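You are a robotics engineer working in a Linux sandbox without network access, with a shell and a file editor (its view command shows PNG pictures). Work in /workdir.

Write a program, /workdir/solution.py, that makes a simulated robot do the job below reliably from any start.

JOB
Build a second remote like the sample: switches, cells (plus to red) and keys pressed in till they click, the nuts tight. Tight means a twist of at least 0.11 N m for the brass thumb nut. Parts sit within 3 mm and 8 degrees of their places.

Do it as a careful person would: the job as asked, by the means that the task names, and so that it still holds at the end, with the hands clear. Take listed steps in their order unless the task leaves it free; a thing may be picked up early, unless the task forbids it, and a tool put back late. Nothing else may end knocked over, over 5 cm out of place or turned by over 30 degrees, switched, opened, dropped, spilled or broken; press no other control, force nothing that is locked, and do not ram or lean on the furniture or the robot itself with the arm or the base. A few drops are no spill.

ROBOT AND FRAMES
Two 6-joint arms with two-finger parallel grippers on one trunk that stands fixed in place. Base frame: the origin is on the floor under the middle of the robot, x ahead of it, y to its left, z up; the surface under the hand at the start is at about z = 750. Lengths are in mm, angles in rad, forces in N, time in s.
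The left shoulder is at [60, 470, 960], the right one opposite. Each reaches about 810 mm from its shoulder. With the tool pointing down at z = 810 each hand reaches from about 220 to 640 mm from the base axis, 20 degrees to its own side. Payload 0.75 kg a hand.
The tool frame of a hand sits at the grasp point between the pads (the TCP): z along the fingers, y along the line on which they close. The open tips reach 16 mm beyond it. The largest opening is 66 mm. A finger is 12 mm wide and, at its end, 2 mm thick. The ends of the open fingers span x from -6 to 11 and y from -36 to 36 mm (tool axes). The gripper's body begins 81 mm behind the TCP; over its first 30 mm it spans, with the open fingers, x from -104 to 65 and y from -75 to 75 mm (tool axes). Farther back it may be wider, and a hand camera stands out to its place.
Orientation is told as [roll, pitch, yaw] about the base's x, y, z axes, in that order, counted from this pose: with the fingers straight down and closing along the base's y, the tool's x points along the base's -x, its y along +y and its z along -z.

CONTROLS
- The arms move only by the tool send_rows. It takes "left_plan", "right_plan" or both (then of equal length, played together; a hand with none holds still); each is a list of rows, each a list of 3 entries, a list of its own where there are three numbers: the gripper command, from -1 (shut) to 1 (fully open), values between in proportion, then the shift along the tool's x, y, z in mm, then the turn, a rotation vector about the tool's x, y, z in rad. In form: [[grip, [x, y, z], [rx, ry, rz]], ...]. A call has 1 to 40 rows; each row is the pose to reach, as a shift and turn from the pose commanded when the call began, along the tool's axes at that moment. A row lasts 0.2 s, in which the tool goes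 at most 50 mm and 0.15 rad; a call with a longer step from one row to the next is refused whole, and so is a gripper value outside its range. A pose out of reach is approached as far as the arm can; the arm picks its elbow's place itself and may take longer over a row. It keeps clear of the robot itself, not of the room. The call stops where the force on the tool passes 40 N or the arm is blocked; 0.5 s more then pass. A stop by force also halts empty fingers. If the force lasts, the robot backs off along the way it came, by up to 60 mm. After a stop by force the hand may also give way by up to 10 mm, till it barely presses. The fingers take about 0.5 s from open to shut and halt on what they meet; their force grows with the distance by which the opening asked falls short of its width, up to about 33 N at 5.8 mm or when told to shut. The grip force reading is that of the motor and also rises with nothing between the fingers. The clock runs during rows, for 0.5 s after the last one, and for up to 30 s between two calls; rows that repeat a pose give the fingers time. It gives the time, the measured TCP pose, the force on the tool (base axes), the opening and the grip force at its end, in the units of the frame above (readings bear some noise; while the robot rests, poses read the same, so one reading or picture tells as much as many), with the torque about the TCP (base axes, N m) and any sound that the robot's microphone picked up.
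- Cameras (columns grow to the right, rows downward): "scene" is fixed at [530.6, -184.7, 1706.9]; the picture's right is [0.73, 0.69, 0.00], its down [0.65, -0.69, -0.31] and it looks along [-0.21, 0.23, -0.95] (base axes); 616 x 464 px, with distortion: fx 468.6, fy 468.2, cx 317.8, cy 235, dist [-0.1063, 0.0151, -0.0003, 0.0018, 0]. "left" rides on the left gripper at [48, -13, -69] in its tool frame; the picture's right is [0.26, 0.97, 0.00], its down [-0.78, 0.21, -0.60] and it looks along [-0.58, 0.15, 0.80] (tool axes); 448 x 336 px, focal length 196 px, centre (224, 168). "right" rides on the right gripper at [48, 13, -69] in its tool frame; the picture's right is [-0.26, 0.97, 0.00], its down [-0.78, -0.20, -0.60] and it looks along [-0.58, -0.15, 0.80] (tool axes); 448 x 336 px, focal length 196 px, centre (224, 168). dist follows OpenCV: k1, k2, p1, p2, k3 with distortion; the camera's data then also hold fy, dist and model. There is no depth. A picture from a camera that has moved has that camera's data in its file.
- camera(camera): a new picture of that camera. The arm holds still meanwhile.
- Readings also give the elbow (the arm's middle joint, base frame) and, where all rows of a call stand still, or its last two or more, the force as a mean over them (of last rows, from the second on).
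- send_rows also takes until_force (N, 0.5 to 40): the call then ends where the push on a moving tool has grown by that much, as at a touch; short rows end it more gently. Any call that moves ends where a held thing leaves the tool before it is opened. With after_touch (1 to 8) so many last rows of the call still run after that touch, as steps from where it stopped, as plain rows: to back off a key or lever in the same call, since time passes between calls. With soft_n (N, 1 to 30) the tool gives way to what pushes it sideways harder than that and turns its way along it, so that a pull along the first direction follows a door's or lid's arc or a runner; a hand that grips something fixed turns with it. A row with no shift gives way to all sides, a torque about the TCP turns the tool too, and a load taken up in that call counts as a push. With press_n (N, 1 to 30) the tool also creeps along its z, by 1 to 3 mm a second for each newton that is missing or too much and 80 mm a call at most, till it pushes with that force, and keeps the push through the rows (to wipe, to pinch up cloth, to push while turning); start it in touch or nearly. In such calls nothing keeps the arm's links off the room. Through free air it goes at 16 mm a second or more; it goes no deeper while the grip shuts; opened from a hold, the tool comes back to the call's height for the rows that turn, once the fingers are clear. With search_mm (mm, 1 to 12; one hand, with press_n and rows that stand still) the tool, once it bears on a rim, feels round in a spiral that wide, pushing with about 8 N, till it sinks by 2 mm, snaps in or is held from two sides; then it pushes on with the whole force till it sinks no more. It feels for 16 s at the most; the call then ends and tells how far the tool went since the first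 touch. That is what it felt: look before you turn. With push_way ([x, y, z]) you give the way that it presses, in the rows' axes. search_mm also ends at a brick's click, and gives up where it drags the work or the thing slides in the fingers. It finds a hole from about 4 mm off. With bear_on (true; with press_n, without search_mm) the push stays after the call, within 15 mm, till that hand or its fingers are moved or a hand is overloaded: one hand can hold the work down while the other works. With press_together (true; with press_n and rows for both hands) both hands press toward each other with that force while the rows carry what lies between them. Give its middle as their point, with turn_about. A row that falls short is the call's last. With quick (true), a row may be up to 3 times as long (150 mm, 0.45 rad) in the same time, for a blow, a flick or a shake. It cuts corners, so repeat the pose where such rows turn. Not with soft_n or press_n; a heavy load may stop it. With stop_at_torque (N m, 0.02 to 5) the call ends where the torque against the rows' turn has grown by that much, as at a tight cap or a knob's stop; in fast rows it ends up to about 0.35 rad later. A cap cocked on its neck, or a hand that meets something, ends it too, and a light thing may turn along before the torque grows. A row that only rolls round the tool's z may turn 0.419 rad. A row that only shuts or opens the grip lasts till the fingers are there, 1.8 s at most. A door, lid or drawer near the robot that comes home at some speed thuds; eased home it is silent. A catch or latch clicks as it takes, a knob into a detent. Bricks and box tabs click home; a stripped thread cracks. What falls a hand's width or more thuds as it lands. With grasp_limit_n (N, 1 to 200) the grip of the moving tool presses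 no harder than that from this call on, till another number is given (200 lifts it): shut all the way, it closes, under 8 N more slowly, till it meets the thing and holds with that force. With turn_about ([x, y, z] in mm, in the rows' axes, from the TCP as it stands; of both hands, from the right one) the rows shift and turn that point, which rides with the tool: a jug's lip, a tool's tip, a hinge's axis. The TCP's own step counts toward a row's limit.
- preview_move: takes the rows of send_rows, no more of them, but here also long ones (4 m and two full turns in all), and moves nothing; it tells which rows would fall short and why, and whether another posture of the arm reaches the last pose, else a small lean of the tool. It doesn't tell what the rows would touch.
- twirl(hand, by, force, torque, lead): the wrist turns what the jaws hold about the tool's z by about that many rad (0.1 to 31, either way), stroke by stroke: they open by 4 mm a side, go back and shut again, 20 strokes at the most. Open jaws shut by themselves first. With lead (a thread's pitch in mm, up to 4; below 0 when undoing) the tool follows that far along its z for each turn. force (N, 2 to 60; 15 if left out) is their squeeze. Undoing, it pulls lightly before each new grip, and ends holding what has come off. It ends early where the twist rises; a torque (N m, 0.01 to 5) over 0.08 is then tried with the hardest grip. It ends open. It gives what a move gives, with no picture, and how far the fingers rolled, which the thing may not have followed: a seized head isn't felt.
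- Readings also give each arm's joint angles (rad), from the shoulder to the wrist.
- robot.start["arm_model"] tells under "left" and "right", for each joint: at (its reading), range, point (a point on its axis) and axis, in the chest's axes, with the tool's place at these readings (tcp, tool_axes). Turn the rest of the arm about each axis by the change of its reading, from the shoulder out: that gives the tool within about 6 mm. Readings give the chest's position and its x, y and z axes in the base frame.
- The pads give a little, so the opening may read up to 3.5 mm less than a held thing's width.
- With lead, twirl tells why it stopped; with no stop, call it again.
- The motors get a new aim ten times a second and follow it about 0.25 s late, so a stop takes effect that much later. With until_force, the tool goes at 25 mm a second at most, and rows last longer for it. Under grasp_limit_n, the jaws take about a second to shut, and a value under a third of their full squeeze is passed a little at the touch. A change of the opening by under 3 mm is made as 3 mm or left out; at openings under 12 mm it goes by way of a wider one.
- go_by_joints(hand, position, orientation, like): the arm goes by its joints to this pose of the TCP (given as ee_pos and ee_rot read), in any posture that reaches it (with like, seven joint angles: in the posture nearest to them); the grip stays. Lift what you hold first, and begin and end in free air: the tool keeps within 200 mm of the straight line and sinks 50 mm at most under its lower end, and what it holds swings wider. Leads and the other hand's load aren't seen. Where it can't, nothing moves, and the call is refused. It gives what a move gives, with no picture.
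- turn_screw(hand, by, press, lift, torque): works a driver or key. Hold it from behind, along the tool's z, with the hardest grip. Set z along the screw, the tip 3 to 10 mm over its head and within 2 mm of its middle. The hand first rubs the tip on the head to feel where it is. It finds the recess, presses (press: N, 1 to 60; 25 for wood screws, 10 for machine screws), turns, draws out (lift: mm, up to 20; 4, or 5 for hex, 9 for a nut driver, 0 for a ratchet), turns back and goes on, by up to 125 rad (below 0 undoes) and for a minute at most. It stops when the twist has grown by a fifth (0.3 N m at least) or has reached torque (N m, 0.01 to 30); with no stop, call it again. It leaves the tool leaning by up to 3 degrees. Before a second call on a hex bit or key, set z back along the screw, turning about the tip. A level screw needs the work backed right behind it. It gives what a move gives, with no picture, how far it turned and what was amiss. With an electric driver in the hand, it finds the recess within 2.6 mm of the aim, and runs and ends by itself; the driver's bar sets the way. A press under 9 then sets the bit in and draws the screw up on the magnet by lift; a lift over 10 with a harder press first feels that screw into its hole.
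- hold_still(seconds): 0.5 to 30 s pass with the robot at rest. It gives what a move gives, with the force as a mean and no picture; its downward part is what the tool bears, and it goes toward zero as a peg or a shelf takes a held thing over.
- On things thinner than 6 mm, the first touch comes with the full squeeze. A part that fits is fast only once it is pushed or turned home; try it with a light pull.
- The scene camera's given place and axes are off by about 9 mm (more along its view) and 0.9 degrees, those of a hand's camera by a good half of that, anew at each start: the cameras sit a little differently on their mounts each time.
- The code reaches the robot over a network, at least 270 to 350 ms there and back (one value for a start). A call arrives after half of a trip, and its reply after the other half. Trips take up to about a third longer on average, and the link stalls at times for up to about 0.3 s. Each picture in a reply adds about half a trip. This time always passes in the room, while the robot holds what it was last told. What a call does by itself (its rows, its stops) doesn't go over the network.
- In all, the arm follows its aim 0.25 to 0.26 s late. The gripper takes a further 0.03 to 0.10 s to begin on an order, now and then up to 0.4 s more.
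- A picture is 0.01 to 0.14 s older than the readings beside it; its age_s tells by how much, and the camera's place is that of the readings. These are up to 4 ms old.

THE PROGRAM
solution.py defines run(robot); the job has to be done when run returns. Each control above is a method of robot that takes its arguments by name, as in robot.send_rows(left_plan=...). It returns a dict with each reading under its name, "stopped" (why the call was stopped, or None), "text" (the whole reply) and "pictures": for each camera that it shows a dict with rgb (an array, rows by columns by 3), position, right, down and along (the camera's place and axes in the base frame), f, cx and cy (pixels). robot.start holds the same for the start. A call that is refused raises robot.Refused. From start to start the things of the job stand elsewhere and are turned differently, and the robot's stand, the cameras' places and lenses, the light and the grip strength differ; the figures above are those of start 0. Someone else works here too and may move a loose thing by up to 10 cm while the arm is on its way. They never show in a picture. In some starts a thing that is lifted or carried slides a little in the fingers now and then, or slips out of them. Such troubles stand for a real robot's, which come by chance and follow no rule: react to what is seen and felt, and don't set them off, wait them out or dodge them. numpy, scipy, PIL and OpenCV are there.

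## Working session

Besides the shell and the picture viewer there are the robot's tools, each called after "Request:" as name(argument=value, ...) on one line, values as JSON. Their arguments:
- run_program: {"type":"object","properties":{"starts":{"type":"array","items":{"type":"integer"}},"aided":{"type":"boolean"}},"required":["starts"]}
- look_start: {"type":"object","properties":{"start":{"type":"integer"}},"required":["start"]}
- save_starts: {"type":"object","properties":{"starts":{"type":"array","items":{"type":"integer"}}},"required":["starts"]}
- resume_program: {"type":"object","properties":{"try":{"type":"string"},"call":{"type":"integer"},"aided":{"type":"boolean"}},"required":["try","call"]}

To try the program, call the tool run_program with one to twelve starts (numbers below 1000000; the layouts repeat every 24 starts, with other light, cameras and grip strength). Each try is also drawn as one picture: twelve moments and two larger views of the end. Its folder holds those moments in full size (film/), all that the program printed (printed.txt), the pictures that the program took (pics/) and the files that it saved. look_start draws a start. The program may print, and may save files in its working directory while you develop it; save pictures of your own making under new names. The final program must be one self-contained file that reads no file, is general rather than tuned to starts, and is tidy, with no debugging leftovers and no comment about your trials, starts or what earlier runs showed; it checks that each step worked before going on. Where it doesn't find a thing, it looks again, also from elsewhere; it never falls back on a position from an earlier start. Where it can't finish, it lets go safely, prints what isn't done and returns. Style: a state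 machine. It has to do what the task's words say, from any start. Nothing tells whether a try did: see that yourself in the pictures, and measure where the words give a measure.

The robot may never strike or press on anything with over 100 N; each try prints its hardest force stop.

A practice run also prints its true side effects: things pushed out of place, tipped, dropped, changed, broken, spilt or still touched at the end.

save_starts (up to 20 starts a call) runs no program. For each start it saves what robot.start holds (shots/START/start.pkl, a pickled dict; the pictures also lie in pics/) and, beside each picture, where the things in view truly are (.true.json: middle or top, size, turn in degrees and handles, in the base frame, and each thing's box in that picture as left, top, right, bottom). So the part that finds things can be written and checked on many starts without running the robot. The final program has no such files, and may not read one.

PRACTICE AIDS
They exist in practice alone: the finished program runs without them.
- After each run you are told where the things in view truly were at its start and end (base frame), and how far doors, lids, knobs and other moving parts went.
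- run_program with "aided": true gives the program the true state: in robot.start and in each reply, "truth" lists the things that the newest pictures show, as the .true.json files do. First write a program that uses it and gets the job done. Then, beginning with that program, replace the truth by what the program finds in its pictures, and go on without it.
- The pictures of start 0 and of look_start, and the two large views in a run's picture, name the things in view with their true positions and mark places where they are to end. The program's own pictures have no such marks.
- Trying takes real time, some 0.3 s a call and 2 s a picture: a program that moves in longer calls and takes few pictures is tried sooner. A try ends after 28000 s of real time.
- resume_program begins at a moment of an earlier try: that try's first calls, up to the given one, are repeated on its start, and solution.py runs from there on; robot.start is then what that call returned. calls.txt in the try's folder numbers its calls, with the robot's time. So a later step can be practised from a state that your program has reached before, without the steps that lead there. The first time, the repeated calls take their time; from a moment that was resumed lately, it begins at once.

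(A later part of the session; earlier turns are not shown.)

View /workdir/tmp/b.png

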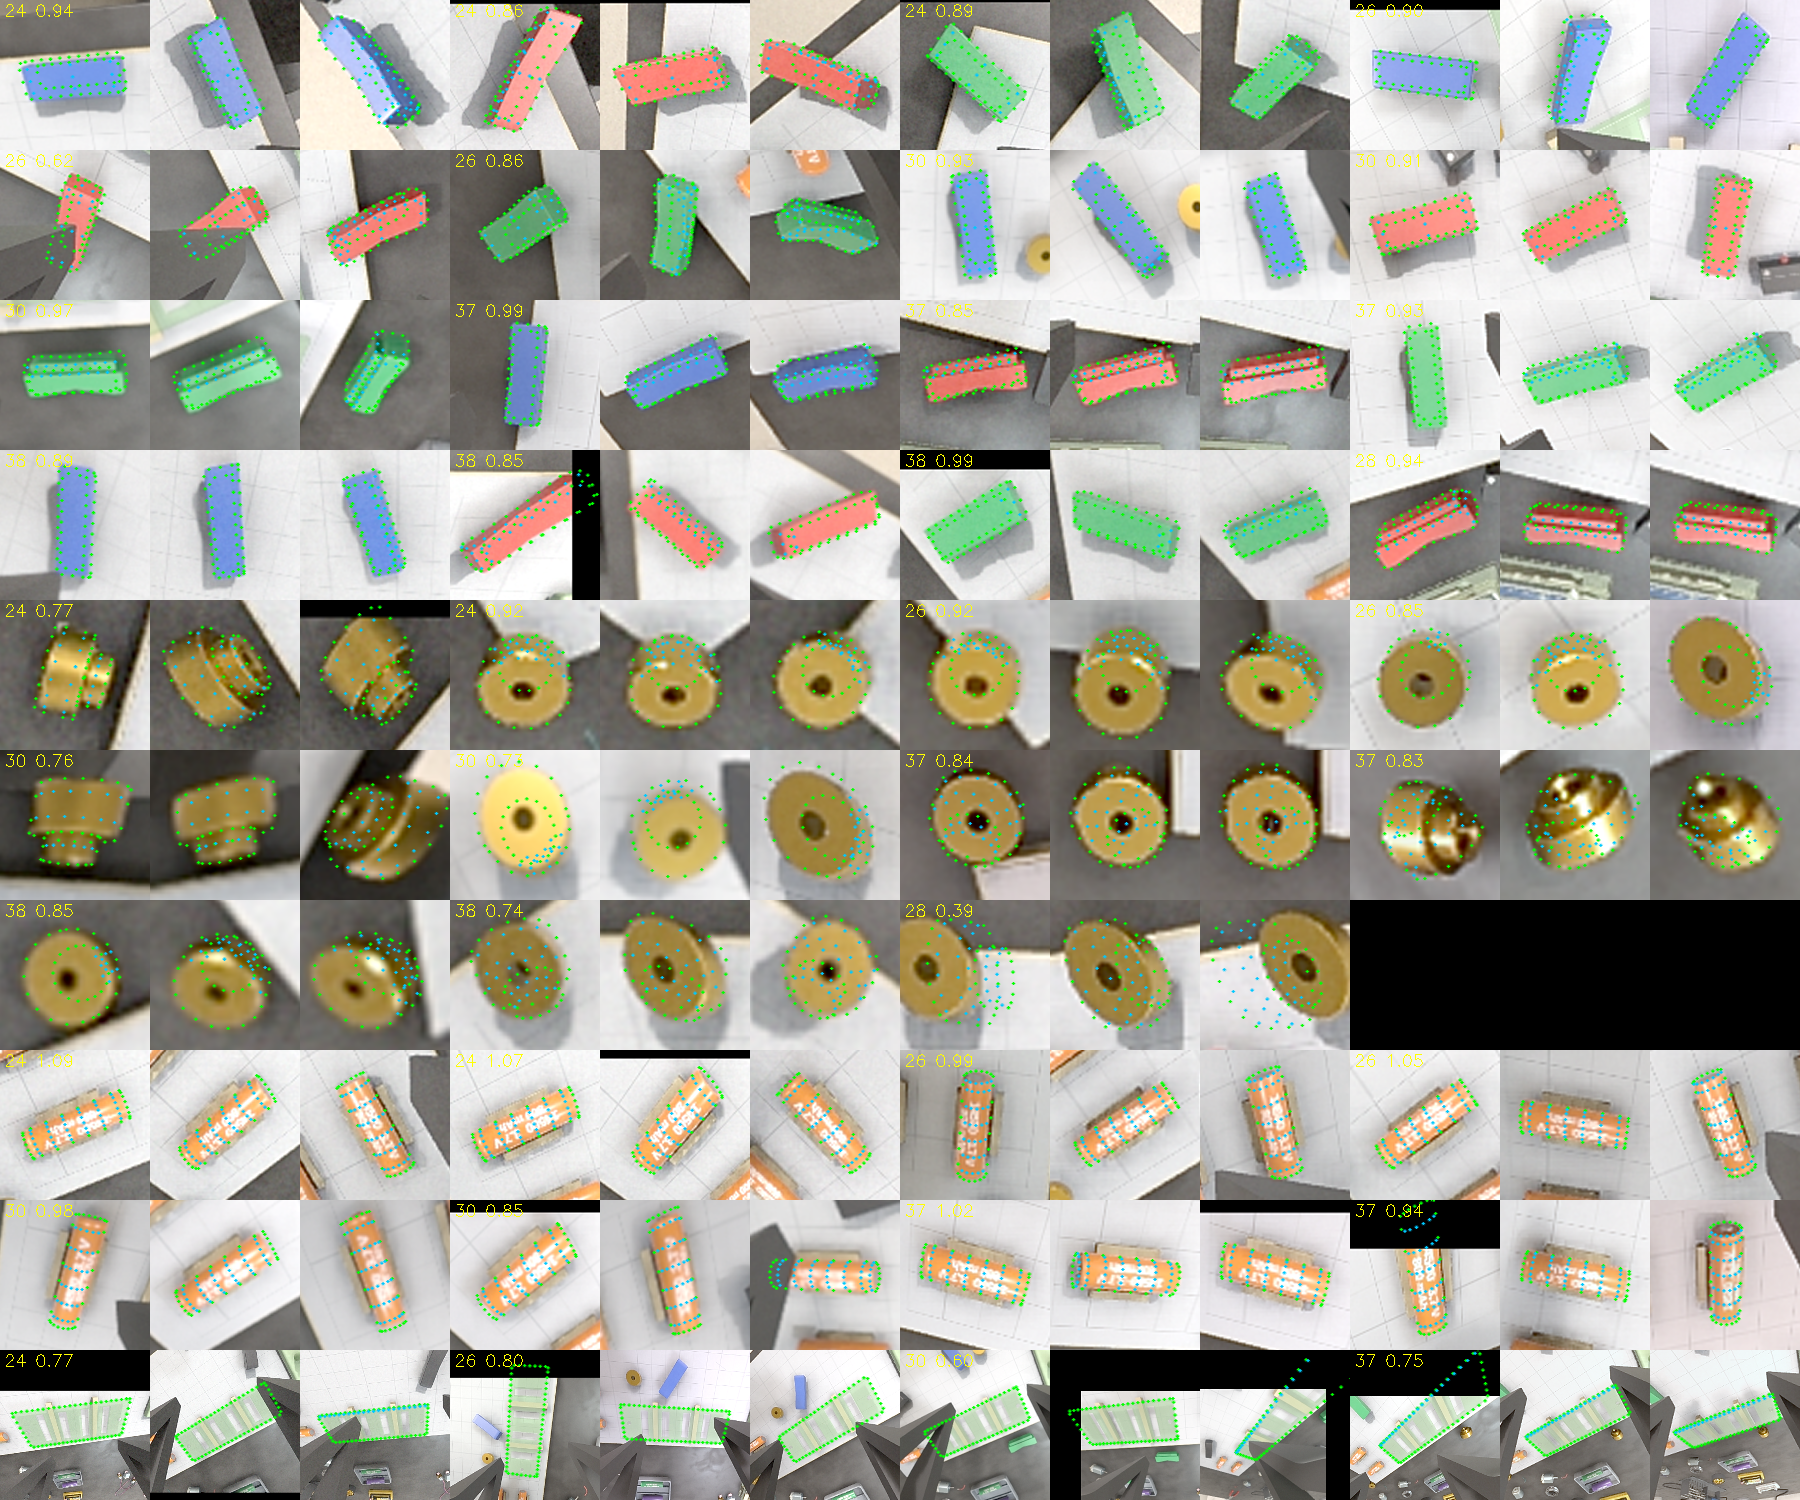

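```bash
cd /workdir; ls; wc -l src/*.py; cat build.py
```

```text
build.py
core.py
lib0.py
pics
runs
shots
solution.py
src
start0
tmp
   90 src/10_base.py
  202 src/20_arm.py
  198 src/30_view.py
  148 src/40_board.py
  238 src/50_parts.py
  876 total
import glob,sys
parts=sorted(glob.glob('/workdir/src/[0-9]*.py'))
extra=[a for a in sys.argv[1:] if a.endswith('.py')]
src=''.join(open(p).read() for p in parts)
open('/workdir/core.py','w').write(src)
if extra or 'final' in sys.argv:
    open('/workdir/solution.py','w').write(src+''.join('\n\n'+open(e).read() for e in extra))
```

```bash
cd /workdir; cat src/10_base.py src/20_arm.py
```

```text
"""Builds a second remote like the sample.

Lengths are in mm, angles in rad and forces in N. Poses are 4 x 4 matrices in the frame of the
project board: the origin is the middle of its top, y runs along it and z points up. A step is a
small change of a pose: a shift, then a turn about the pose's own origin, both in board axes.
"""
import itertools
from functools import cached_property

import cv2
import numpy as np
from scipy.spatial.transform import Rotation


# ---------------------------------------------------------------------------- geometry

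X, Y, Z = np.eye(3)


class Setback(Exception):
    """A step did not work."""


def unit(vector):
    return vector / (np.linalg.norm(vector, axis=-1, keepdims=True) + 1e-12)


def spin(vector):
    """The rotation matrices of rotation vectors."""
    vector = np.array(vector, float)
    return Rotation.from_rotvec(vector.reshape(-1, 3)).as_matrix().reshape(vector.shape + (3,))


def spin_of(axes):
    return Rotation.from_matrix(axes).as_rotvec()


def frame(position=(0, 0, 0), axes=np.eye(3)):
    position, axes = np.asarray(position, float), np.asarray(axes, float)
    pose = np.zeros(np.broadcast_shapes(position.shape[:-1], axes.shape[:-2]) + (4, 4))
    pose[..., :3, :3], pose[..., :3, 3], pose[..., 3, 3] = axes, position, 1
    return pose


def inverse(pose):
    axes = np.swapaxes(pose[..., :3, :3], -1, -2)
    return frame(-(axes @ pose[..., :3, 3:])[..., 0], axes)


def carry(pose, points):
    """Points given in the pose's own frame, seen from outside."""
    return np.asarray(points, float) @ np.swapaxes(pose[..., :3, :3], -1, -2) + pose[..., None, :3, 3]


def shifted(pose, shift):
    return frame(pose[..., :3, 3] + shift, pose[..., :3, :3])


def stepped(pose, step):
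    return frame(pose[:3, 3] + step[:3], spin(step[3:]) @ pose[:3, :3])


def step_between(start, end):
    return np.r_[end[:3, 3] - start[:3, 3], spin_of(end[:3, :3] @ start[:3, :3].T)]


def spread(shift, turn):
    """The covariance of a step with these standard deviations."""
    return np.diag(np.r_[np.ones(3) * shift, np.ones(3) * turn] ** 2)


def box(x, y, z):
    return np.array(list(itertools.product(x, y, z)), float)


def drum(radius, low, high, sides=20):
    """The corners of a round piece about the z axis."""
    angles = np.arange(sides) * 2 * np.pi / sides
    return np.array([(radius * np.cos(a), radius * np.sin(a), z) for z in (low, high) for a in angles])


def robust_solve(slopes, offsets, weights, prior, prior_step, scales):
    """The step that best explains the offsets (px), ignoring strays, and its covariance."""
    known = np.linalg.inv(prior)
    step = np.zeros(len(prior))
    for scale in scales:
        trust = weights / (1 + ((offsets - slopes @ step) / scale) ** 2) ** 2 / np.maximum(scale, .6) ** 2
        covariance = np.linalg.inv(slopes.T @ (slopes * trust[:, None]) + known)
        step = covariance @ (slopes.T @ (trust * offsets) + known @ prior_step)
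    return step, covariance


# ---------------------------------------------------------------------------- the arms

POINT_DOWN = np.diag([-1., 1., -1.])
JOINT_LOW = np.array([-1.6, -1.2, .30, -2.0, .35, -2.9])
JOINT_HIGH = np.array([2.0, 1.17, 2.9, 2.0, 2.1, 2.9])
UPPER_ARM, FOREARM, HAND = np.array([59.55, 0, 300]), 300., 200.
TIP = np.array([4.8, 0, 16])                    # middle of the finger tips, in the tool frame
WIDEST = 66.
STIFFNESS = np.array([300., 265, 227, 60, 100, 20]) * 1000     # N mm per rad, joint by joint


def shoulder(side):
    return np.array([60., 470. * side, 960.])


def chain(side, joints):
    """The joints' points and axes and the tool's pose, in the base frame."""
    turns = spin(np.array([-side * Z, Y, Y, -side * Z, Y, -side * Z]) * joints[:, None])
    links = list(itertools.accumulate(turns, np.matmul))
    elbow = shoulder(side) + links[1] @ UPPER_ARM
    wrist = elbow + FOREARM * links[2][:, 2]
    points = np.array([shoulder(side)] * 2 + [elbow] + [wrist] * 3)
    axes = np.array([-side * Z, links[1][:, 1], links[2][:, 1],
                     -side * links[3][:, 2], links[4][:, 1], -side * links[5][:, 2]])
    return points, axes, frame(wrist + HAND * links[5][:, 2], links[5])


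def jacobian(side, joints):
    points, axes, tool = chain(side, joints)
    return np.vstack([np.cross(axes, tool[:3, 3] - points).T, axes.T])


def joints_at(side, tool):
    """The joint angles for tool poses in the base frame; a stretched elbow where out of reach."""
    wrist = tool[..., :3, 3] - HAND * tool[..., :3, 2] - shoulder(side)
    upper, crook = np.linalg.norm(UPPER_ARM), np.arctan2(UPPER_ARM[0], UPPER_ARM[2])
    bend = np.arccos(np.clip(((wrist ** 2).sum(-1) - upper ** 2 - FOREARM ** 2) / (2 * upper * FOREARM), -1, 1))
    heading = np.arctan2(wrist[..., 1], wrist[..., 0])
    lean = (np.arctan2(np.hypot(wrist[..., 0], wrist[..., 1]), wrist[..., 2]) - crook
            - np.arctan2(FOREARM * np.sin(bend), upper + FOREARM * np.cos(bend)))
    rest = spin(-(lean + bend + crook)[..., None] * Y) @ spin(-heading[..., None] * Z) @ tool[..., :3, :3]
    return np.stack([-side * heading, lean, bend + crook,
                     -side * np.arctan2(rest[..., 1, 2], rest[..., 0, 2]),
                     np.arccos(np.clip(rest[..., 2, 2], -1, 1)),
                     -side * np.arctan2(rest[..., 2, 1], -rest[..., 2, 0])], -1)


def friction_band(side, joints):
    """Where each joint rests from its command: the middle and half the width of that band."""
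    lever = -jacobian(side, joints)[2] / 500
    middle = np.array([0, 26.2 * lever[1], 6.2, 15.9 * lever[3], 13.5 * lever[4], -1])
    half = np.array([3.2, 7.6 + 12.9 * lever[1], 9.5, 2.6, 5.5, 3.1])
    return middle / 1000, half / 1000


class Calibration:
    """A Kalman filter for where the tool truly is on the board, given the joints as read.

    Its state: the board's place and turn in the base frame (4), each joint's offset, sag and
    gain (18), and a remainder that holds only near the posture of the last picture (6).
    """
    REMAINDER = spread(.7, .003)

    def __init__(self, side, board, doubt):
        self.side = side
        self.state = np.r_[board, np.zeros(24)]
        joint_doubt = np.r_[[.02] * 3, [.05] * 3, [.01] * 6, [.005] * 6]
        self.covariance = np.diag(np.r_[doubt, joint_doubt, np.sqrt(np.diag(self.REMAINDER))] ** 2)
        self.posture = np.full(6, 9.)

    @property
    def board(self):
        return frame(self.state[:3], spin(self.state[3] * Z))

    def terms(self, joints):
        points, axes, tool = chain(self.side, joints)
        lever = np.cross(axes, points - tool[:3, 3] + 110 * tool[:3, 2])[:, 2] / 300
        return np.hstack([np.eye(6), np.diag(lever), np.diag(joints - [.7, 0, 1.7, 0, 1.2, 0])])

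    def nearness(self, joints):
        return np.exp(-((joints - self.posture) ** 2).sum() / .3)

    def tool(self, joints):
        true_joints = joints + self.terms(joints) @ self.state[4:22]
        pose = inverse(self.board) @ chain(self.side, true_joints)[2]
        return stepped(pose, self.nearness(joints) * self.state[22:])

    def rough_joints(self, tool):
        return joints_at(self.side, self.board @ tool) - self.state[4:10]

    def joints(self, tool):
        aim = joints = self.rough_joints(tool)
        for _ in range(3):
            miss = aim - self.rough_joints(self.tool(joints))
            joints = joints + (miss + np.pi) % (2 * np.pi) - np.pi
        return joints

    def expect(self, joints):
        """The tool's pose and its covariance, before a picture is taken."""
        near = self.nearness(joints)
        fade = np.r_[np.ones(22), np.full(6, near)]
        self.state *= fade
        self.covariance *= np.outer(fade, fade)
        self.covariance[22:, 22:] += (1 - near ** 2) * self.REMAINDER + spread(.2, .001)
        self.posture = joints
        tool = self.tool(joints)
        to_board = np.kron(np.eye(2), self.board[:3, :3].T)
        self.slopes = np.c_[-to_board[:, :3], -np.r_[np.cross(Z, tool[:3, 3]), Z],
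                            to_board @ jacobian(self.side, joints) @ self.terms(joints), np.eye(6)]
        return tool, self.slopes @ self.covariance @ self.slopes.T

    def learn(self, step, covariance):
        """Takes in what the picture made of the expected pose."""
        expected = self.slopes @ self.covariance @ self.slopes.T
        gain = self.covariance @ self.slopes.T @ np.linalg.inv(expected)
        self.state += gain @ step
        self.covariance -= gain @ (expected - covariance) @ gain.T


class Arm:
    """Moves one arm, allowing for the sag and the friction of its joints."""

    def __init__(self, robot, name):
        self.robot, self.name = robot, name
        self.side = 1 if name == "left" else -1
        self.calibration = None
        self.grip = WIDEST
        self.take_in(robot.start)
        self.command = chain(self.side, self.joints - friction_band(self.side, self.joints)[0])[2]
        along = unit(np.array([-.577, .153 * self.side, .802]))
        down = unit(np.cross(along, [.258 * self.side, .966, 0]))
        self.mount = frame([47.8, -12.7 * self.side, -69.6], np.c_[np.cross(down, along), down, along])

    def take_in(self, reply):
        self.reply = reply
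        axes = Rotation.from_euler("xyz", reply[self.name + "_ee_rot"]).as_matrix() @ POINT_DOWN
        self.joints = joints_at(self.side, frame(reply[self.name + "_ee_pos"], axes))
        self.opening = reply[self.name + "_grip_width"]
        self.force = np.array(reply.get(self.name + "_mean force", reply[self.name + "_ft_force"]))

    @property
    def tool(self):
        return self.calibration.tool(self.joints)

    def reaches(self, tool):
        joints = self.calibration.rough_joints(tool)
        return ((joints > JOINT_LOW) & (joints < JOINT_HIGH)).all(-1)

    def send(self, commands, grips=None, **options):
        """Plays joint commands, one a row, with more rows put in where a step is too long."""
        poses, openings = [], []
        for joints, grip in zip(commands, np.broadcast_to(self.grip if grips is None else grips, len(commands))):
            last = poses[-1] if poses else self.command
            step = step_between(last, chain(self.side, joints)[2])
            count = 1 + int(max(np.linalg.norm(step[:3]) / 49, np.linalg.norm(step[3:]) / .148))
            poses += [stepped(last, step * (k + 1) / count) for k in range(count)]
            openings += [grip] * count
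        for first in range(0, len(poses), 40):
            relative = inverse(self.command) @ np.array(poses[first:first + 40])
            rows = [[float(2 * grip / WIDEST - 1), pose[:3, 3].tolist(), spin_of(pose[:3, :3]).tolist()]
                    for pose, grip in zip(relative, openings[first:])]
            self.take_in(self.robot.send_rows(**{self.name + "_plan": rows}, **options))
            self.command, self.grip = poses[first + len(rows) - 1], openings[first + len(rows) - 1]
            if self.reply["stopped"]:
                self.reset_command()
                raise Setback(f"the {self.name} arm was stopped: {self.reply['stopped']}")

    def reset_command(self):
        self.command = chain(self.side, self.joints - friction_band(self.side, self.joints)[0])[2]

    def leading(self, path):
        """The commands that draw the joints along a path and then leave them at rest there."""
        commands, lead = [], np.zeros(6)
        for before, joints in zip([self.joints] + list(path), path):
            middle, half = friction_band(self.side, joints)
            lead = np.clip(lead + (joints - before) / .0008, -1, 1)
            commands.append(joints - middle + lead * half)
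        return commands + [commands[-1]] * 2 + [path[-1] - middle]

    def line(self, start, goal, pace):
        step = step_between(start, goal)
        count = 1 + int(max(np.linalg.norm(step[:3]) / pace, np.linalg.norm(step[3:]) / .1))
        return [self.calibration.joints(stepped(start, step * (k + 1) / count)) for k in range(count)]

    def move(self, goal, pace=10., grip=None):
        """Goes straight to a pose, pace mm a row."""
        self.send(self.leading(self.line(self.tool, goal, pace)), grip)

    def miss(self, goal):
        """How far the finger tips are from where they would be at the goal."""
        return carry(goal, [TIP])[0] - carry(self.tool, [TIP])[0]

    def settle(self, goal, tolerance=(.5, .5, 1.), tries=4):
        for _ in range(tries):
            if (np.abs(self.miss(goal)) < tolerance).all():
                break
            self.move(goal)

    def set_grip(self, opening, rows=1, **options):
        self.send([joints_at(self.side, self.command)] * rows, opening, **options)
```

```bash
cd /workdir; cat src/30_view.py src/40_board.py
```

```text
# ---------------------------------------------------------------------------- pictures

# A finger is made of two convex pieces; y counts outward from half the opening.
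FINGER = [np.array([(10.8, 0, 16), (-1.2, 0, 16), (8.8, 2.2, 16), (-1.2, 2.2, 16), (20.3, 5.5, -38.7),
                    (20.3, 24.6, -38.7), (-25, 7, -54), (-25, 26, -54)]),
          np.array([(x, y, z) for x, z in [(20.3, -38.7), (25.3, -44), (27.7, -48.5), (27.2, -52), (25, -55.3),
                                           (19.5, -64), (-25, -54), (-25, -81)] for y in (1.6 - .1 * z, 28)])]
# The straight stretches of its outline: from, to, and a point inside the finger.
FINGER_EDGES = np.array([[(8.9, 3.0, 14), (14.8, 14.5, -14), (5, 3, 0)],
                         [(8.4, 0, 16.1), (1.2, 0, 16), (5, 3, 0)],
                         [(-2.2, .3, 13), (-18, 4.8, -32), (5, 3, 0)]])


def on_finger(points, side, opening):
    return (points + Y * opening / 2) * [1, side, 1]


def blurred(image, width):
    return cv2.GaussianBlur(image, (0, 0), width)


def specks(image):
    return blurred(image, .9) - blurred(image, 3.)


class View:
    """A picture, with the pose of its camera."""

    def __init__(self, picture, pose):
        self.rgb = picture["rgb"].astype(np.float32)
        self.focal = np.array([picture["f"], picture.get("fy", picture["f"])])
        self.centre = np.array([picture["cx"], picture["cy"]])
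        self.lens = picture.get("dist")
        self.pose = pose
        self.free = np.ones(self.rgb.shape[:2], np.uint8)
        self.white = np.full(3, np.percentile(self.rgb, 85), np.float32)
        self.layers = {}

    @property
    def position(self):
        return self.pose[:3, 3]

    def project(self, points):
        local = (points - self.position) @ self.pose[:3, :3]
        flat = local[..., :2] / np.maximum(local[..., 2:], 1.)
        if self.lens is not None:
            square = np.minimum((flat ** 2).sum(-1, keepdims=True), 1.5)
            flat = flat * (1 + self.lens[0] * square + self.lens[1] * square ** 2)
        return flat * self.focal + self.centre

    def ground(self, pixels, height):
        """Where the rays through these pixels meet a level plane."""
        rays = np.c_[(pixels - self.centre) / self.focal, np.ones(len(pixels))] @ self.pose[:3, :3].T
        return self.position + rays * (height - self.position[2]) / np.minimum(rays[:, 2:], -1e-3)

    def slopes(self, points, normals, pivot):
        """By how many px the points move along their normals for a step about the pivot."""
        local = (points - self.position) @ self.pose[:3, :3]
        across = np.c_[normals, -(normals * local[:, :2]).sum(1) / local[:, 2]] / local[:, 2:]
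        shift = self.focal[0] * across @ self.pose[:3, :3].T
        return np.c_[shift, np.cross(points - pivot, shift)]

    def sample(self, image, pixels, border=cv2.BORDER_REPLICATE):
        if not pixels.size:
            return np.zeros(pixels.shape[:-1] + image.shape[2:], image.dtype)
        flat = np.clip(pixels.reshape(-1, 2) - .5, -9, 9999).astype(np.float32)
        rows = np.resize(flat, (len(flat) // 1024 + 1, min(1024, len(flat)), 2))
        values = cv2.remap(image, rows, None, cv2.INTER_LINEAR, borderMode=border)
        return values.reshape((-1,) + image.shape[2:])[:len(flat)].reshape(pixels.shape[:-1] + image.shape[2:])

    def shows(self, pixels):
        return self.sample(self.free, pixels, cv2.BORDER_CONSTANT) > 0

    def cover(self, corners, margin=3):
        """Marks the pixels behind a convex piece as hidden."""
        hull = np.int32(cv2.convexHull(np.float32(np.clip(self.project(corners), -4000, 4000))))
        cv2.fillConvexPoly(self.free, hull, 0)
        cv2.polylines(self.free, [hull], True, 0, 2 * margin)

    def layer(self, name):
        """A picture in which things of one kind stand out; a clear edge is a step of about 1."""
        if name not in self.layers:
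            red, green, blue = np.moveaxis(self.rgb / self.white, -1, 0)
            grey = (red + green + blue) / 3
            self.layers[name] = {
                "light": lambda: 1.5 * np.minimum(blue, 1.1),
                "shade": lambda: np.log(grey + .05),
                "dark": lambda: -1.8 * np.sqrt(grey + .01),
                "pale green": lambda: 4 * (green - blue) / (grey + .2),
                "not green": lambda: 4 * (blue - green) / (grey + .2),
                "green": lambda: 2.5 * (green - red) / (grey + .3),
                "red": lambda: 1.5 * (red - green) / (grey + .3),
                "blue": lambda: 3 * (blue - green) / (grey + .3),
                "yellow": lambda: 1.5 * (red - blue) / (grey + .3),
                "rivet": lambda: 4 * specks(self.layer("shade")) * np.clip(5 * (.7 - blurred(grey, 3)), 0, 1),
                "button": lambda: 6 * specks(self.layer("red")),
            }[name]()
        return self.layers[name]

    def gradient(self, name, blur):
        """The layer's slopes as step heights, with none along the board's rim and the fingers."""
        if (name, blur) not in self.layers:
            image = blurred(self.layer(name), blur) * np.float32(2.5 * np.hypot(blur, .9))
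            keep = cv2.erode(self.free, np.ones((3, 3)))
            if name == "dark":
                keep = keep & ~self.rim(int(2 * blur + 3))
            self.layers[name, blur] = np.dstack(np.gradient(image)[::-1]) * keep[..., None]
        return self.layers[name, blur]

    def rim(self, width):
        """The pixels on the board's rim."""
        drawn = np.zeros_like(self.free)
        for side in np.split(RIM_POINTS, np.flatnonzero(np.diff(RIM_NORMALS, axis=0).any(1)) + 1):
            ahead = side[(side - self.position) @ self.pose[:3, 2] > 30]
            cv2.polylines(drawn, [np.int32(8 * self.project(ahead) - 4)], False, 1, width, shift=3)
        return drawn

    def profiles(self, layer, pixels, normals, reach, length=1.5):
        """The layer across edges, in half-pixel steps to 4 px beyond the reach."""
        across = np.arange(-2 * reach - 8, 2 * reach + 9) / 2
        along = np.multiply.outer(np.ones(len(pixels)) * length, [-1, -.5, 0, .5, 1])
        tangents = normals[:, ::-1] * [1, -1]
        places = (pixels[:, None, None] + across[:, None] * normals[:, None, None]
                  + along[:, :, None, None] * tangents[:, None, None])
        values = self.sample(self.layer(layer), places).mean(1)
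        values = cv2.GaussianBlur(values, (5, 1), .8) if len(values) else values
        return lambda shift: values[:, 8 + shift:values.shape[1] - 8 + shift]

    def peaks(self, response, pixels, normals, reach):
        """The offset (px) and the height of the best peak of each response within its reach."""
        middle = response.shape[1] // 2
        across = (np.arange(response.shape[1]) - middle) / 2
        score = response * np.exp(-.5 * (across / np.reshape(reach, (-1, 1))) ** 2)
        crest = (response[:, 1:-1] >= response[:, :-2]) & (response[:, 1:-1] > response[:, 2:])
        crest &= np.abs(across[1:-1]) <= np.reshape(reach, (-1, 1))
        best, rows = np.argmax(score[:, 1:-1] * crest, 1), np.arange(len(response))
        before, top, after = (response[rows, best + k] for k in range(3))
        offsets = across[best + 1] + np.clip((after - before) / (4 * (2 * top - before - after) + 1e-9), -.25, .25)
        return offsets, top * crest[rows, best] * self.shows(pixels + offsets[:, None] * normals)

    def normals(self, points, tangents, outward):
        """The pixels of points on edges, the edges' normals there and their px per mm outward."""
        pixels = self.project(points)
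        normals = unit(self.project(points + tangents) - pixels)[:, ::-1] * [1, -1]
        scale = ((self.project(points + outward) - pixels) * normals).sum(1)
        return pixels, normals * np.sign(scale)[:, None], np.abs(scale)

    def outline(self, corners, spacing=3.):
        """Points along the outline of a convex piece, and the outward normals in the picture."""
        pixels = self.project(corners)
        order = cv2.convexHull(np.float32(pixels), returnPoints=False)[:, 0]
        sides = pixels[np.roll(order, -1)] - pixels[order]
        lengths = np.minimum(np.linalg.norm(sides, axis=1), 900)
        ends = np.cumsum(lengths)
        marks = np.arange(spacing / 2, ends[-1], spacing)
        side = np.searchsorted(ends, marks)
        share = 1 - (ends[side] - marks) / lengths[side]
        points = corners[order][side] + share[:, None] * (corners[np.roll(order, -1)] - corners[order])[side]
        return points, unit(sides)[side][:, ::-1] * [1, -1]

    def inside(self, corners, pixels, margin=1.):
        """Which pixels lie within the margin of a convex piece's outline, or inside it."""
        hull = cv2.convexHull(np.float32(self.project(corners)))[:, 0]
        outward = unit(np.roll(hull, -1, 0) - hull)[:, ::-1] * [1, -1]
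        return (pixels @ outward.T - (hull * outward).sum(1) < margin).all(1)


def fit_mount(mount, shots):
    """The camera's pose on the hand, from the fingers' outlines in pictures with their openings."""
    shares = np.linspace(0, 1, 14)[:, None, None]
    best_count, best_mount = 0, mount
    for first in [(0, 0, 0), (6, 0, 0), (-6, 0, 0), (0, 6, 0), (0, -6, 0), (0, 0, 6), (0, 0, -6)]:
        pose = shifted(mount, first)
        for reach in (24, 12, 6, 3, 2):
            found = []
            for (view, opening), side in itertools.product(shots, (-1, 1)):
                start, end, core = np.moveaxis(on_finger(FINGER_EDGES, side, opening), 1, 0)
                points = (start + shares * (end - start)).reshape(-1, 3)
                tangents, inward = np.tile(unit(end - start), (14, 1)), np.tile(core, (14, 1)) - points
                view.pose = pose
                pixels, normals, _ = view.normals(points, tangents, -unit(inward))
                at = view.profiles("light", pixels, normals, reach)
                response = (at(2) - at(-2)) * (at(-6) < .6) * (np.abs(at(7) - at(5)) < .12)
                offsets, heights = view.peaks(response, pixels, normals, reach)
                found.append(np.c_[-view.slopes(points, normals, pose[:3, 3]), offsets, heights][heights > .2])
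            found = np.vstack(found)
            weights = np.minimum(found[:, 7], .6) / len(shots)
            step, _ = robust_solve(found[:, :6], found[:, 6], weights, spread(5, .01), step_between(pose, mount),
                                   np.geomspace(reach, max(.4, reach / 5), 6))
            pose = stepped(pose, step)
        count = (np.abs(found[:, 6] - found[:, :6] @ step) < .5).sum()
        if count > best_count:
            best_count, best_mount = count, pose
    if best_count < 30 * len(shots):
        raise Setback("the fingers' outlines are not clear")
    return best_mount


# ---------------------------------------------------------------------------- the board and the case

BOARD = np.array([105.5, 420.])                 # half the board's width and length
SHEET = np.array([104.2, 418.7])                # the same for the light sheet on it
TABLE = -9.                                     # the table's top
GRID_X = -83.8 + 19.72 * np.arange(10)
GRID_Y = np.array([-397.9, -378.3, -358.8, -338.7, -319.1, -298.5, -278.7, -259.1, -238.9, -219.4, -199.6,
                   -179.0, -159.4, -139.3, -119.8, -100.1, -79.4, -59.7, -40.0, -20.1, -.4, 20.3, 40.0, 59.5,
                   79.6, 99.3, 119.8, 139.8, 159.4, 179.4, 198.9, 218.6, 239.5, 259.2, 278.9, 298.6, 318.3,
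                   339.3, 358.9, 378.3, 398.2])


def with_normals(*groups):
    return (np.vstack([points for points, _ in groups]),
            np.vstack([np.tile(normal, (len(points), 1)) for points, normal in groups]))


GRID_POINTS, GRID_NORMALS = with_normals((box(GRID_X, np.arange(-395, 400, 10), [0]), X),
                                         (box(np.arange(-90, 100, 10), GRID_Y, [0]), Y))
RIM_POINTS, RIM_NORMALS = with_normals(
    *[(box([side * SHEET[0]], np.linspace(-416, 416, 140), [0]), side * X) for side in (-1, 1)],
    *[(box(np.linspace(-102, 102, 52), [side * SHEET[1]], [0]), side * Y) for side in (-1, 1)])

# The case, in its own frame: the cell holders lie on its -x side, with their red ends toward -y.
CASE_BASE = box((-55, 55), (-91.9, 91.9), (3.4, 8))
CASE_LABELS = [(box((-45, -33), (y - 2, y + 2), [23.3]), colour)
               for y, colour in [(62.6, "blue"), (5.25, "red"), (-5.25, "blue"), (-62.6, "red")]]
CASE_WALLS = [box((x - 1.85, x + 1.85), (y - 23, y + 23), (12.8, 15.4)) for x in (-48, -30) for y in (-34, 34)]
CASE_SIDE = box((-12, 44), (-86, 86), (28, 47))     # the room taken by the plate, the keys and the nuts
HOLDER_X, HOLDER_Y = -39., (34., -34.)
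PLATE_X, POST_Y = 16., (77., -77.)
SOCKET_X, SOCKET_Y = (32.75, -.75), (51., 17., -17., -51.)
CASE_FLOOR, SOCKET_RIM, POST_TOP, STUD_TOP = 9.5, 15.4, 28.5, 44.5


def locate_board(picture):
    """The board's middle and turn in the base frame, from the scene camera."""
    axes = np.c_[picture["right"], picture["down"], picture["along"]]
    view = View(picture, frame(picture["position"], Rotation.from_matrix(axes).as_matrix()))
    red, green, blue = np.moveaxis(view.rgb + 10, -1, 0)
    pale = np.clip(blue / np.percentile(blue, 97), 0, 1) * np.clip(blue / red, 0, 1) ** 2
    cell, height, best = 4., 750 - TABLE, (-np.inf, None)
    across, along = np.meshgrid(np.arange(-450, 450, cell), np.arange(-900, 900, cell), indexing="ij")
    inner = np.ones(np.int32(BOARD * 2 / cell), np.float32)
    pattern = np.pad(np.pad(.15 * inner[4:-4, 4:-4], 4, constant_values=1), 4, constant_values=-1.3)
    for turn in np.radians(np.arange(-20, 21)):
        board = frame([400, 120, height], spin(turn * Z))
        pixels = view.project(carry(board, np.stack([across, along, 0 * along], -1)))
        level = (view.sample(pale, pixels) - .45) * view.shows(pixels)
        _, score, _, (column, row) = cv2.minMaxLoc(cv2.filter2D(np.clip(level, -.2, .2), -1, pattern))
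        if score > best[0]:
            middle = carry(board, [[across[row, column], along[row, column], 0]])[0]
            best = score, np.r_[middle, turn]
    if best[0] < 250:
        raise Setback("the scene camera does not show the board")
    return best[1]


def balance(view):
    """Takes the board's colour in this picture for white."""
    pixels = view.project(GRID_POINTS)
    colours = view.sample(view.rgb, pixels[view.shows(pixels)])
    colours = colours[(colours[:, 2] > .8 * colours[:, :2].max(1)) & (colours[:, 2] > 70)]
    if len(colours) > 20:
        view.white = np.median(colours[colours[:, 2] >= np.percentile(colours[:, 2], 40)], 0)
        view.layers.clear()
    return len(colours) > 20


def board_marks(view, pivot, doubt):
    """Rows of slopes, offset and weight for the grid lines and the rim that a picture shows."""
    rows = []
    for points, outward, is_grid in ((GRID_POINTS, GRID_NORMALS, True), (RIM_POINTS, RIM_NORMALS, False)):
        seen = view.shows(view.project(points)) & ((points - view.position) @ view.pose[:3, 2] > 30)
        points, outward = points[seen], outward[seen]
        pixels, normals, scale = view.normals(points, np.cross(outward, Z), outward)
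        slopes = -view.slopes(points, normals, pivot)
        reach = np.clip(3 * np.sqrt((slopes @ doubt * slopes).sum(1)), 2, 60)
        use = (scale > .45) & (reach < 9 * scale) if is_grid else scale > .25
        if not use.any():
            continue
        points, pixels, normals, slopes, reach = (a[use] for a in (points, pixels, normals, slopes, reach))
        length = 3 * np.linalg.norm(view.project(points + np.cross(outward[use], Z)) - pixels, axis=1)
        at = view.profiles("shade" if is_grid else "light", pixels, normals, int(reach.max() + 1), length)
        if is_grid:
            dip = (at(-5) + at(5)) / 2 - at(0)
            response = dip / .02 * (np.abs(at(-5) - at(5)) < .05) * (at(0) > -.7) * (dip < .15)
        else:
            response = (at(-2) - at(2)) / .35 * (at(-7) > .75) * (at(7) < .65 * at(-7))
        offsets, heights = view.peaks(response, pixels, normals, reach)
        rows.append(np.c_[slopes, offsets, np.minimum(heights, 1.5) * (.5 if is_grid else .25)][heights > .3])
    return np.vstack(rows + [np.zeros((0, 8))])


def case_marks(view, case, pivot, reach):
    """The same for the case's outline, labels and holder walls, with the slopes for its own step."""
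    rows = []
    pieces = [(CASE_BASE, "pale green", 3.)] + [(*label, 1.5) for label in CASE_LABELS]
    for corners, layer, spacing in pieces + [(wall, "not green", 4.) for wall in CASE_WALLS]:
        corners = carry(case, corners)
        if ((corners - view.position) @ view.pose[:3, 2]).min() < 15:
            continue
        points, normals = view.outline(corners, spacing)
        pixels = view.project(points)
        use = view.shows(pixels) & (np.linalg.norm(points - view.position, axis=1) < 320)
        points, pixels, normals = points[use], pixels[use], normals[use]
        at = view.profiles(layer, pixels, normals, reach)
        offsets, heights = view.peaks(at(-2) - at(2), pixels, normals, reach)
        rows.append(np.c_[-view.slopes(points, normals, pivot), view.slopes(points, normals, case[:3, 3])[:, [0, 1, 5]],
                          offsets, .5 * np.minimum(heights, .6)][heights > .2])
    return np.vstack(rows + [np.zeros((0, 11))])


def place_camera(view, mount, tool, doubt, case, case_doubt, first=np.zeros(6)):
    """Fits the tool's pose, and the case's place with it, to a picture.

    Returns the step from the expected tool pose and that of the case (x, y, turn) as one
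    vector, its covariance, and how many marks agree.
    """
    prior = np.zeros((9, 9))
    prior[:6, :6], prior[6:, 6:] = doubt, case_doubt
    total, covariance, agreeing = np.r_[first, 0, 0, 0], prior, 0
    for _ in range(8):
        pose = stepped(tool, total[:6])
        view.pose = pose @ mount
        rows = np.insert(board_marks(view, pose[:3, 3], covariance[:6, :6]), [6] * 3, 0, 1)
        if case is not None:
            reach = int(np.clip(3 * np.sqrt(np.diag(covariance)[[0, 1, 6, 7]].sum()), 2, 14))
            rows = np.vstack([rows, case_marks(view, level_stepped(case, total[6:]), pose[:3, 3], reach)])
        if len(rows) < 12:
            break
        widest = max(1.5 * np.percentile(np.abs(rows[:, 9]), 85), 1.)
        step, fitted = robust_solve(rows[:, :9], rows[:, 9], rows[:, 10], prior, -total,
                                    np.geomspace(widest, max(.4, widest / 8), 6))
        total = total + step
        agreeing = (np.abs(rows[:, 9] - rows[:, :9] @ step) < .6).sum()
        settled = np.abs(rows[:, :9] @ step).max() < .4
        covariance = 4 * fitted + (0 if settled else .12) * covariance
        if settled:
            break
    view.pose = stepped(tool, total[:6]) @ mount
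    return total, np.linalg.inv(np.linalg.inv(covariance) + np.linalg.inv(prior)), agreeing


def level_stepped(pose, step):
    return stepped(pose, np.r_[step[:2], 0, 0, 0, step[2]])
```

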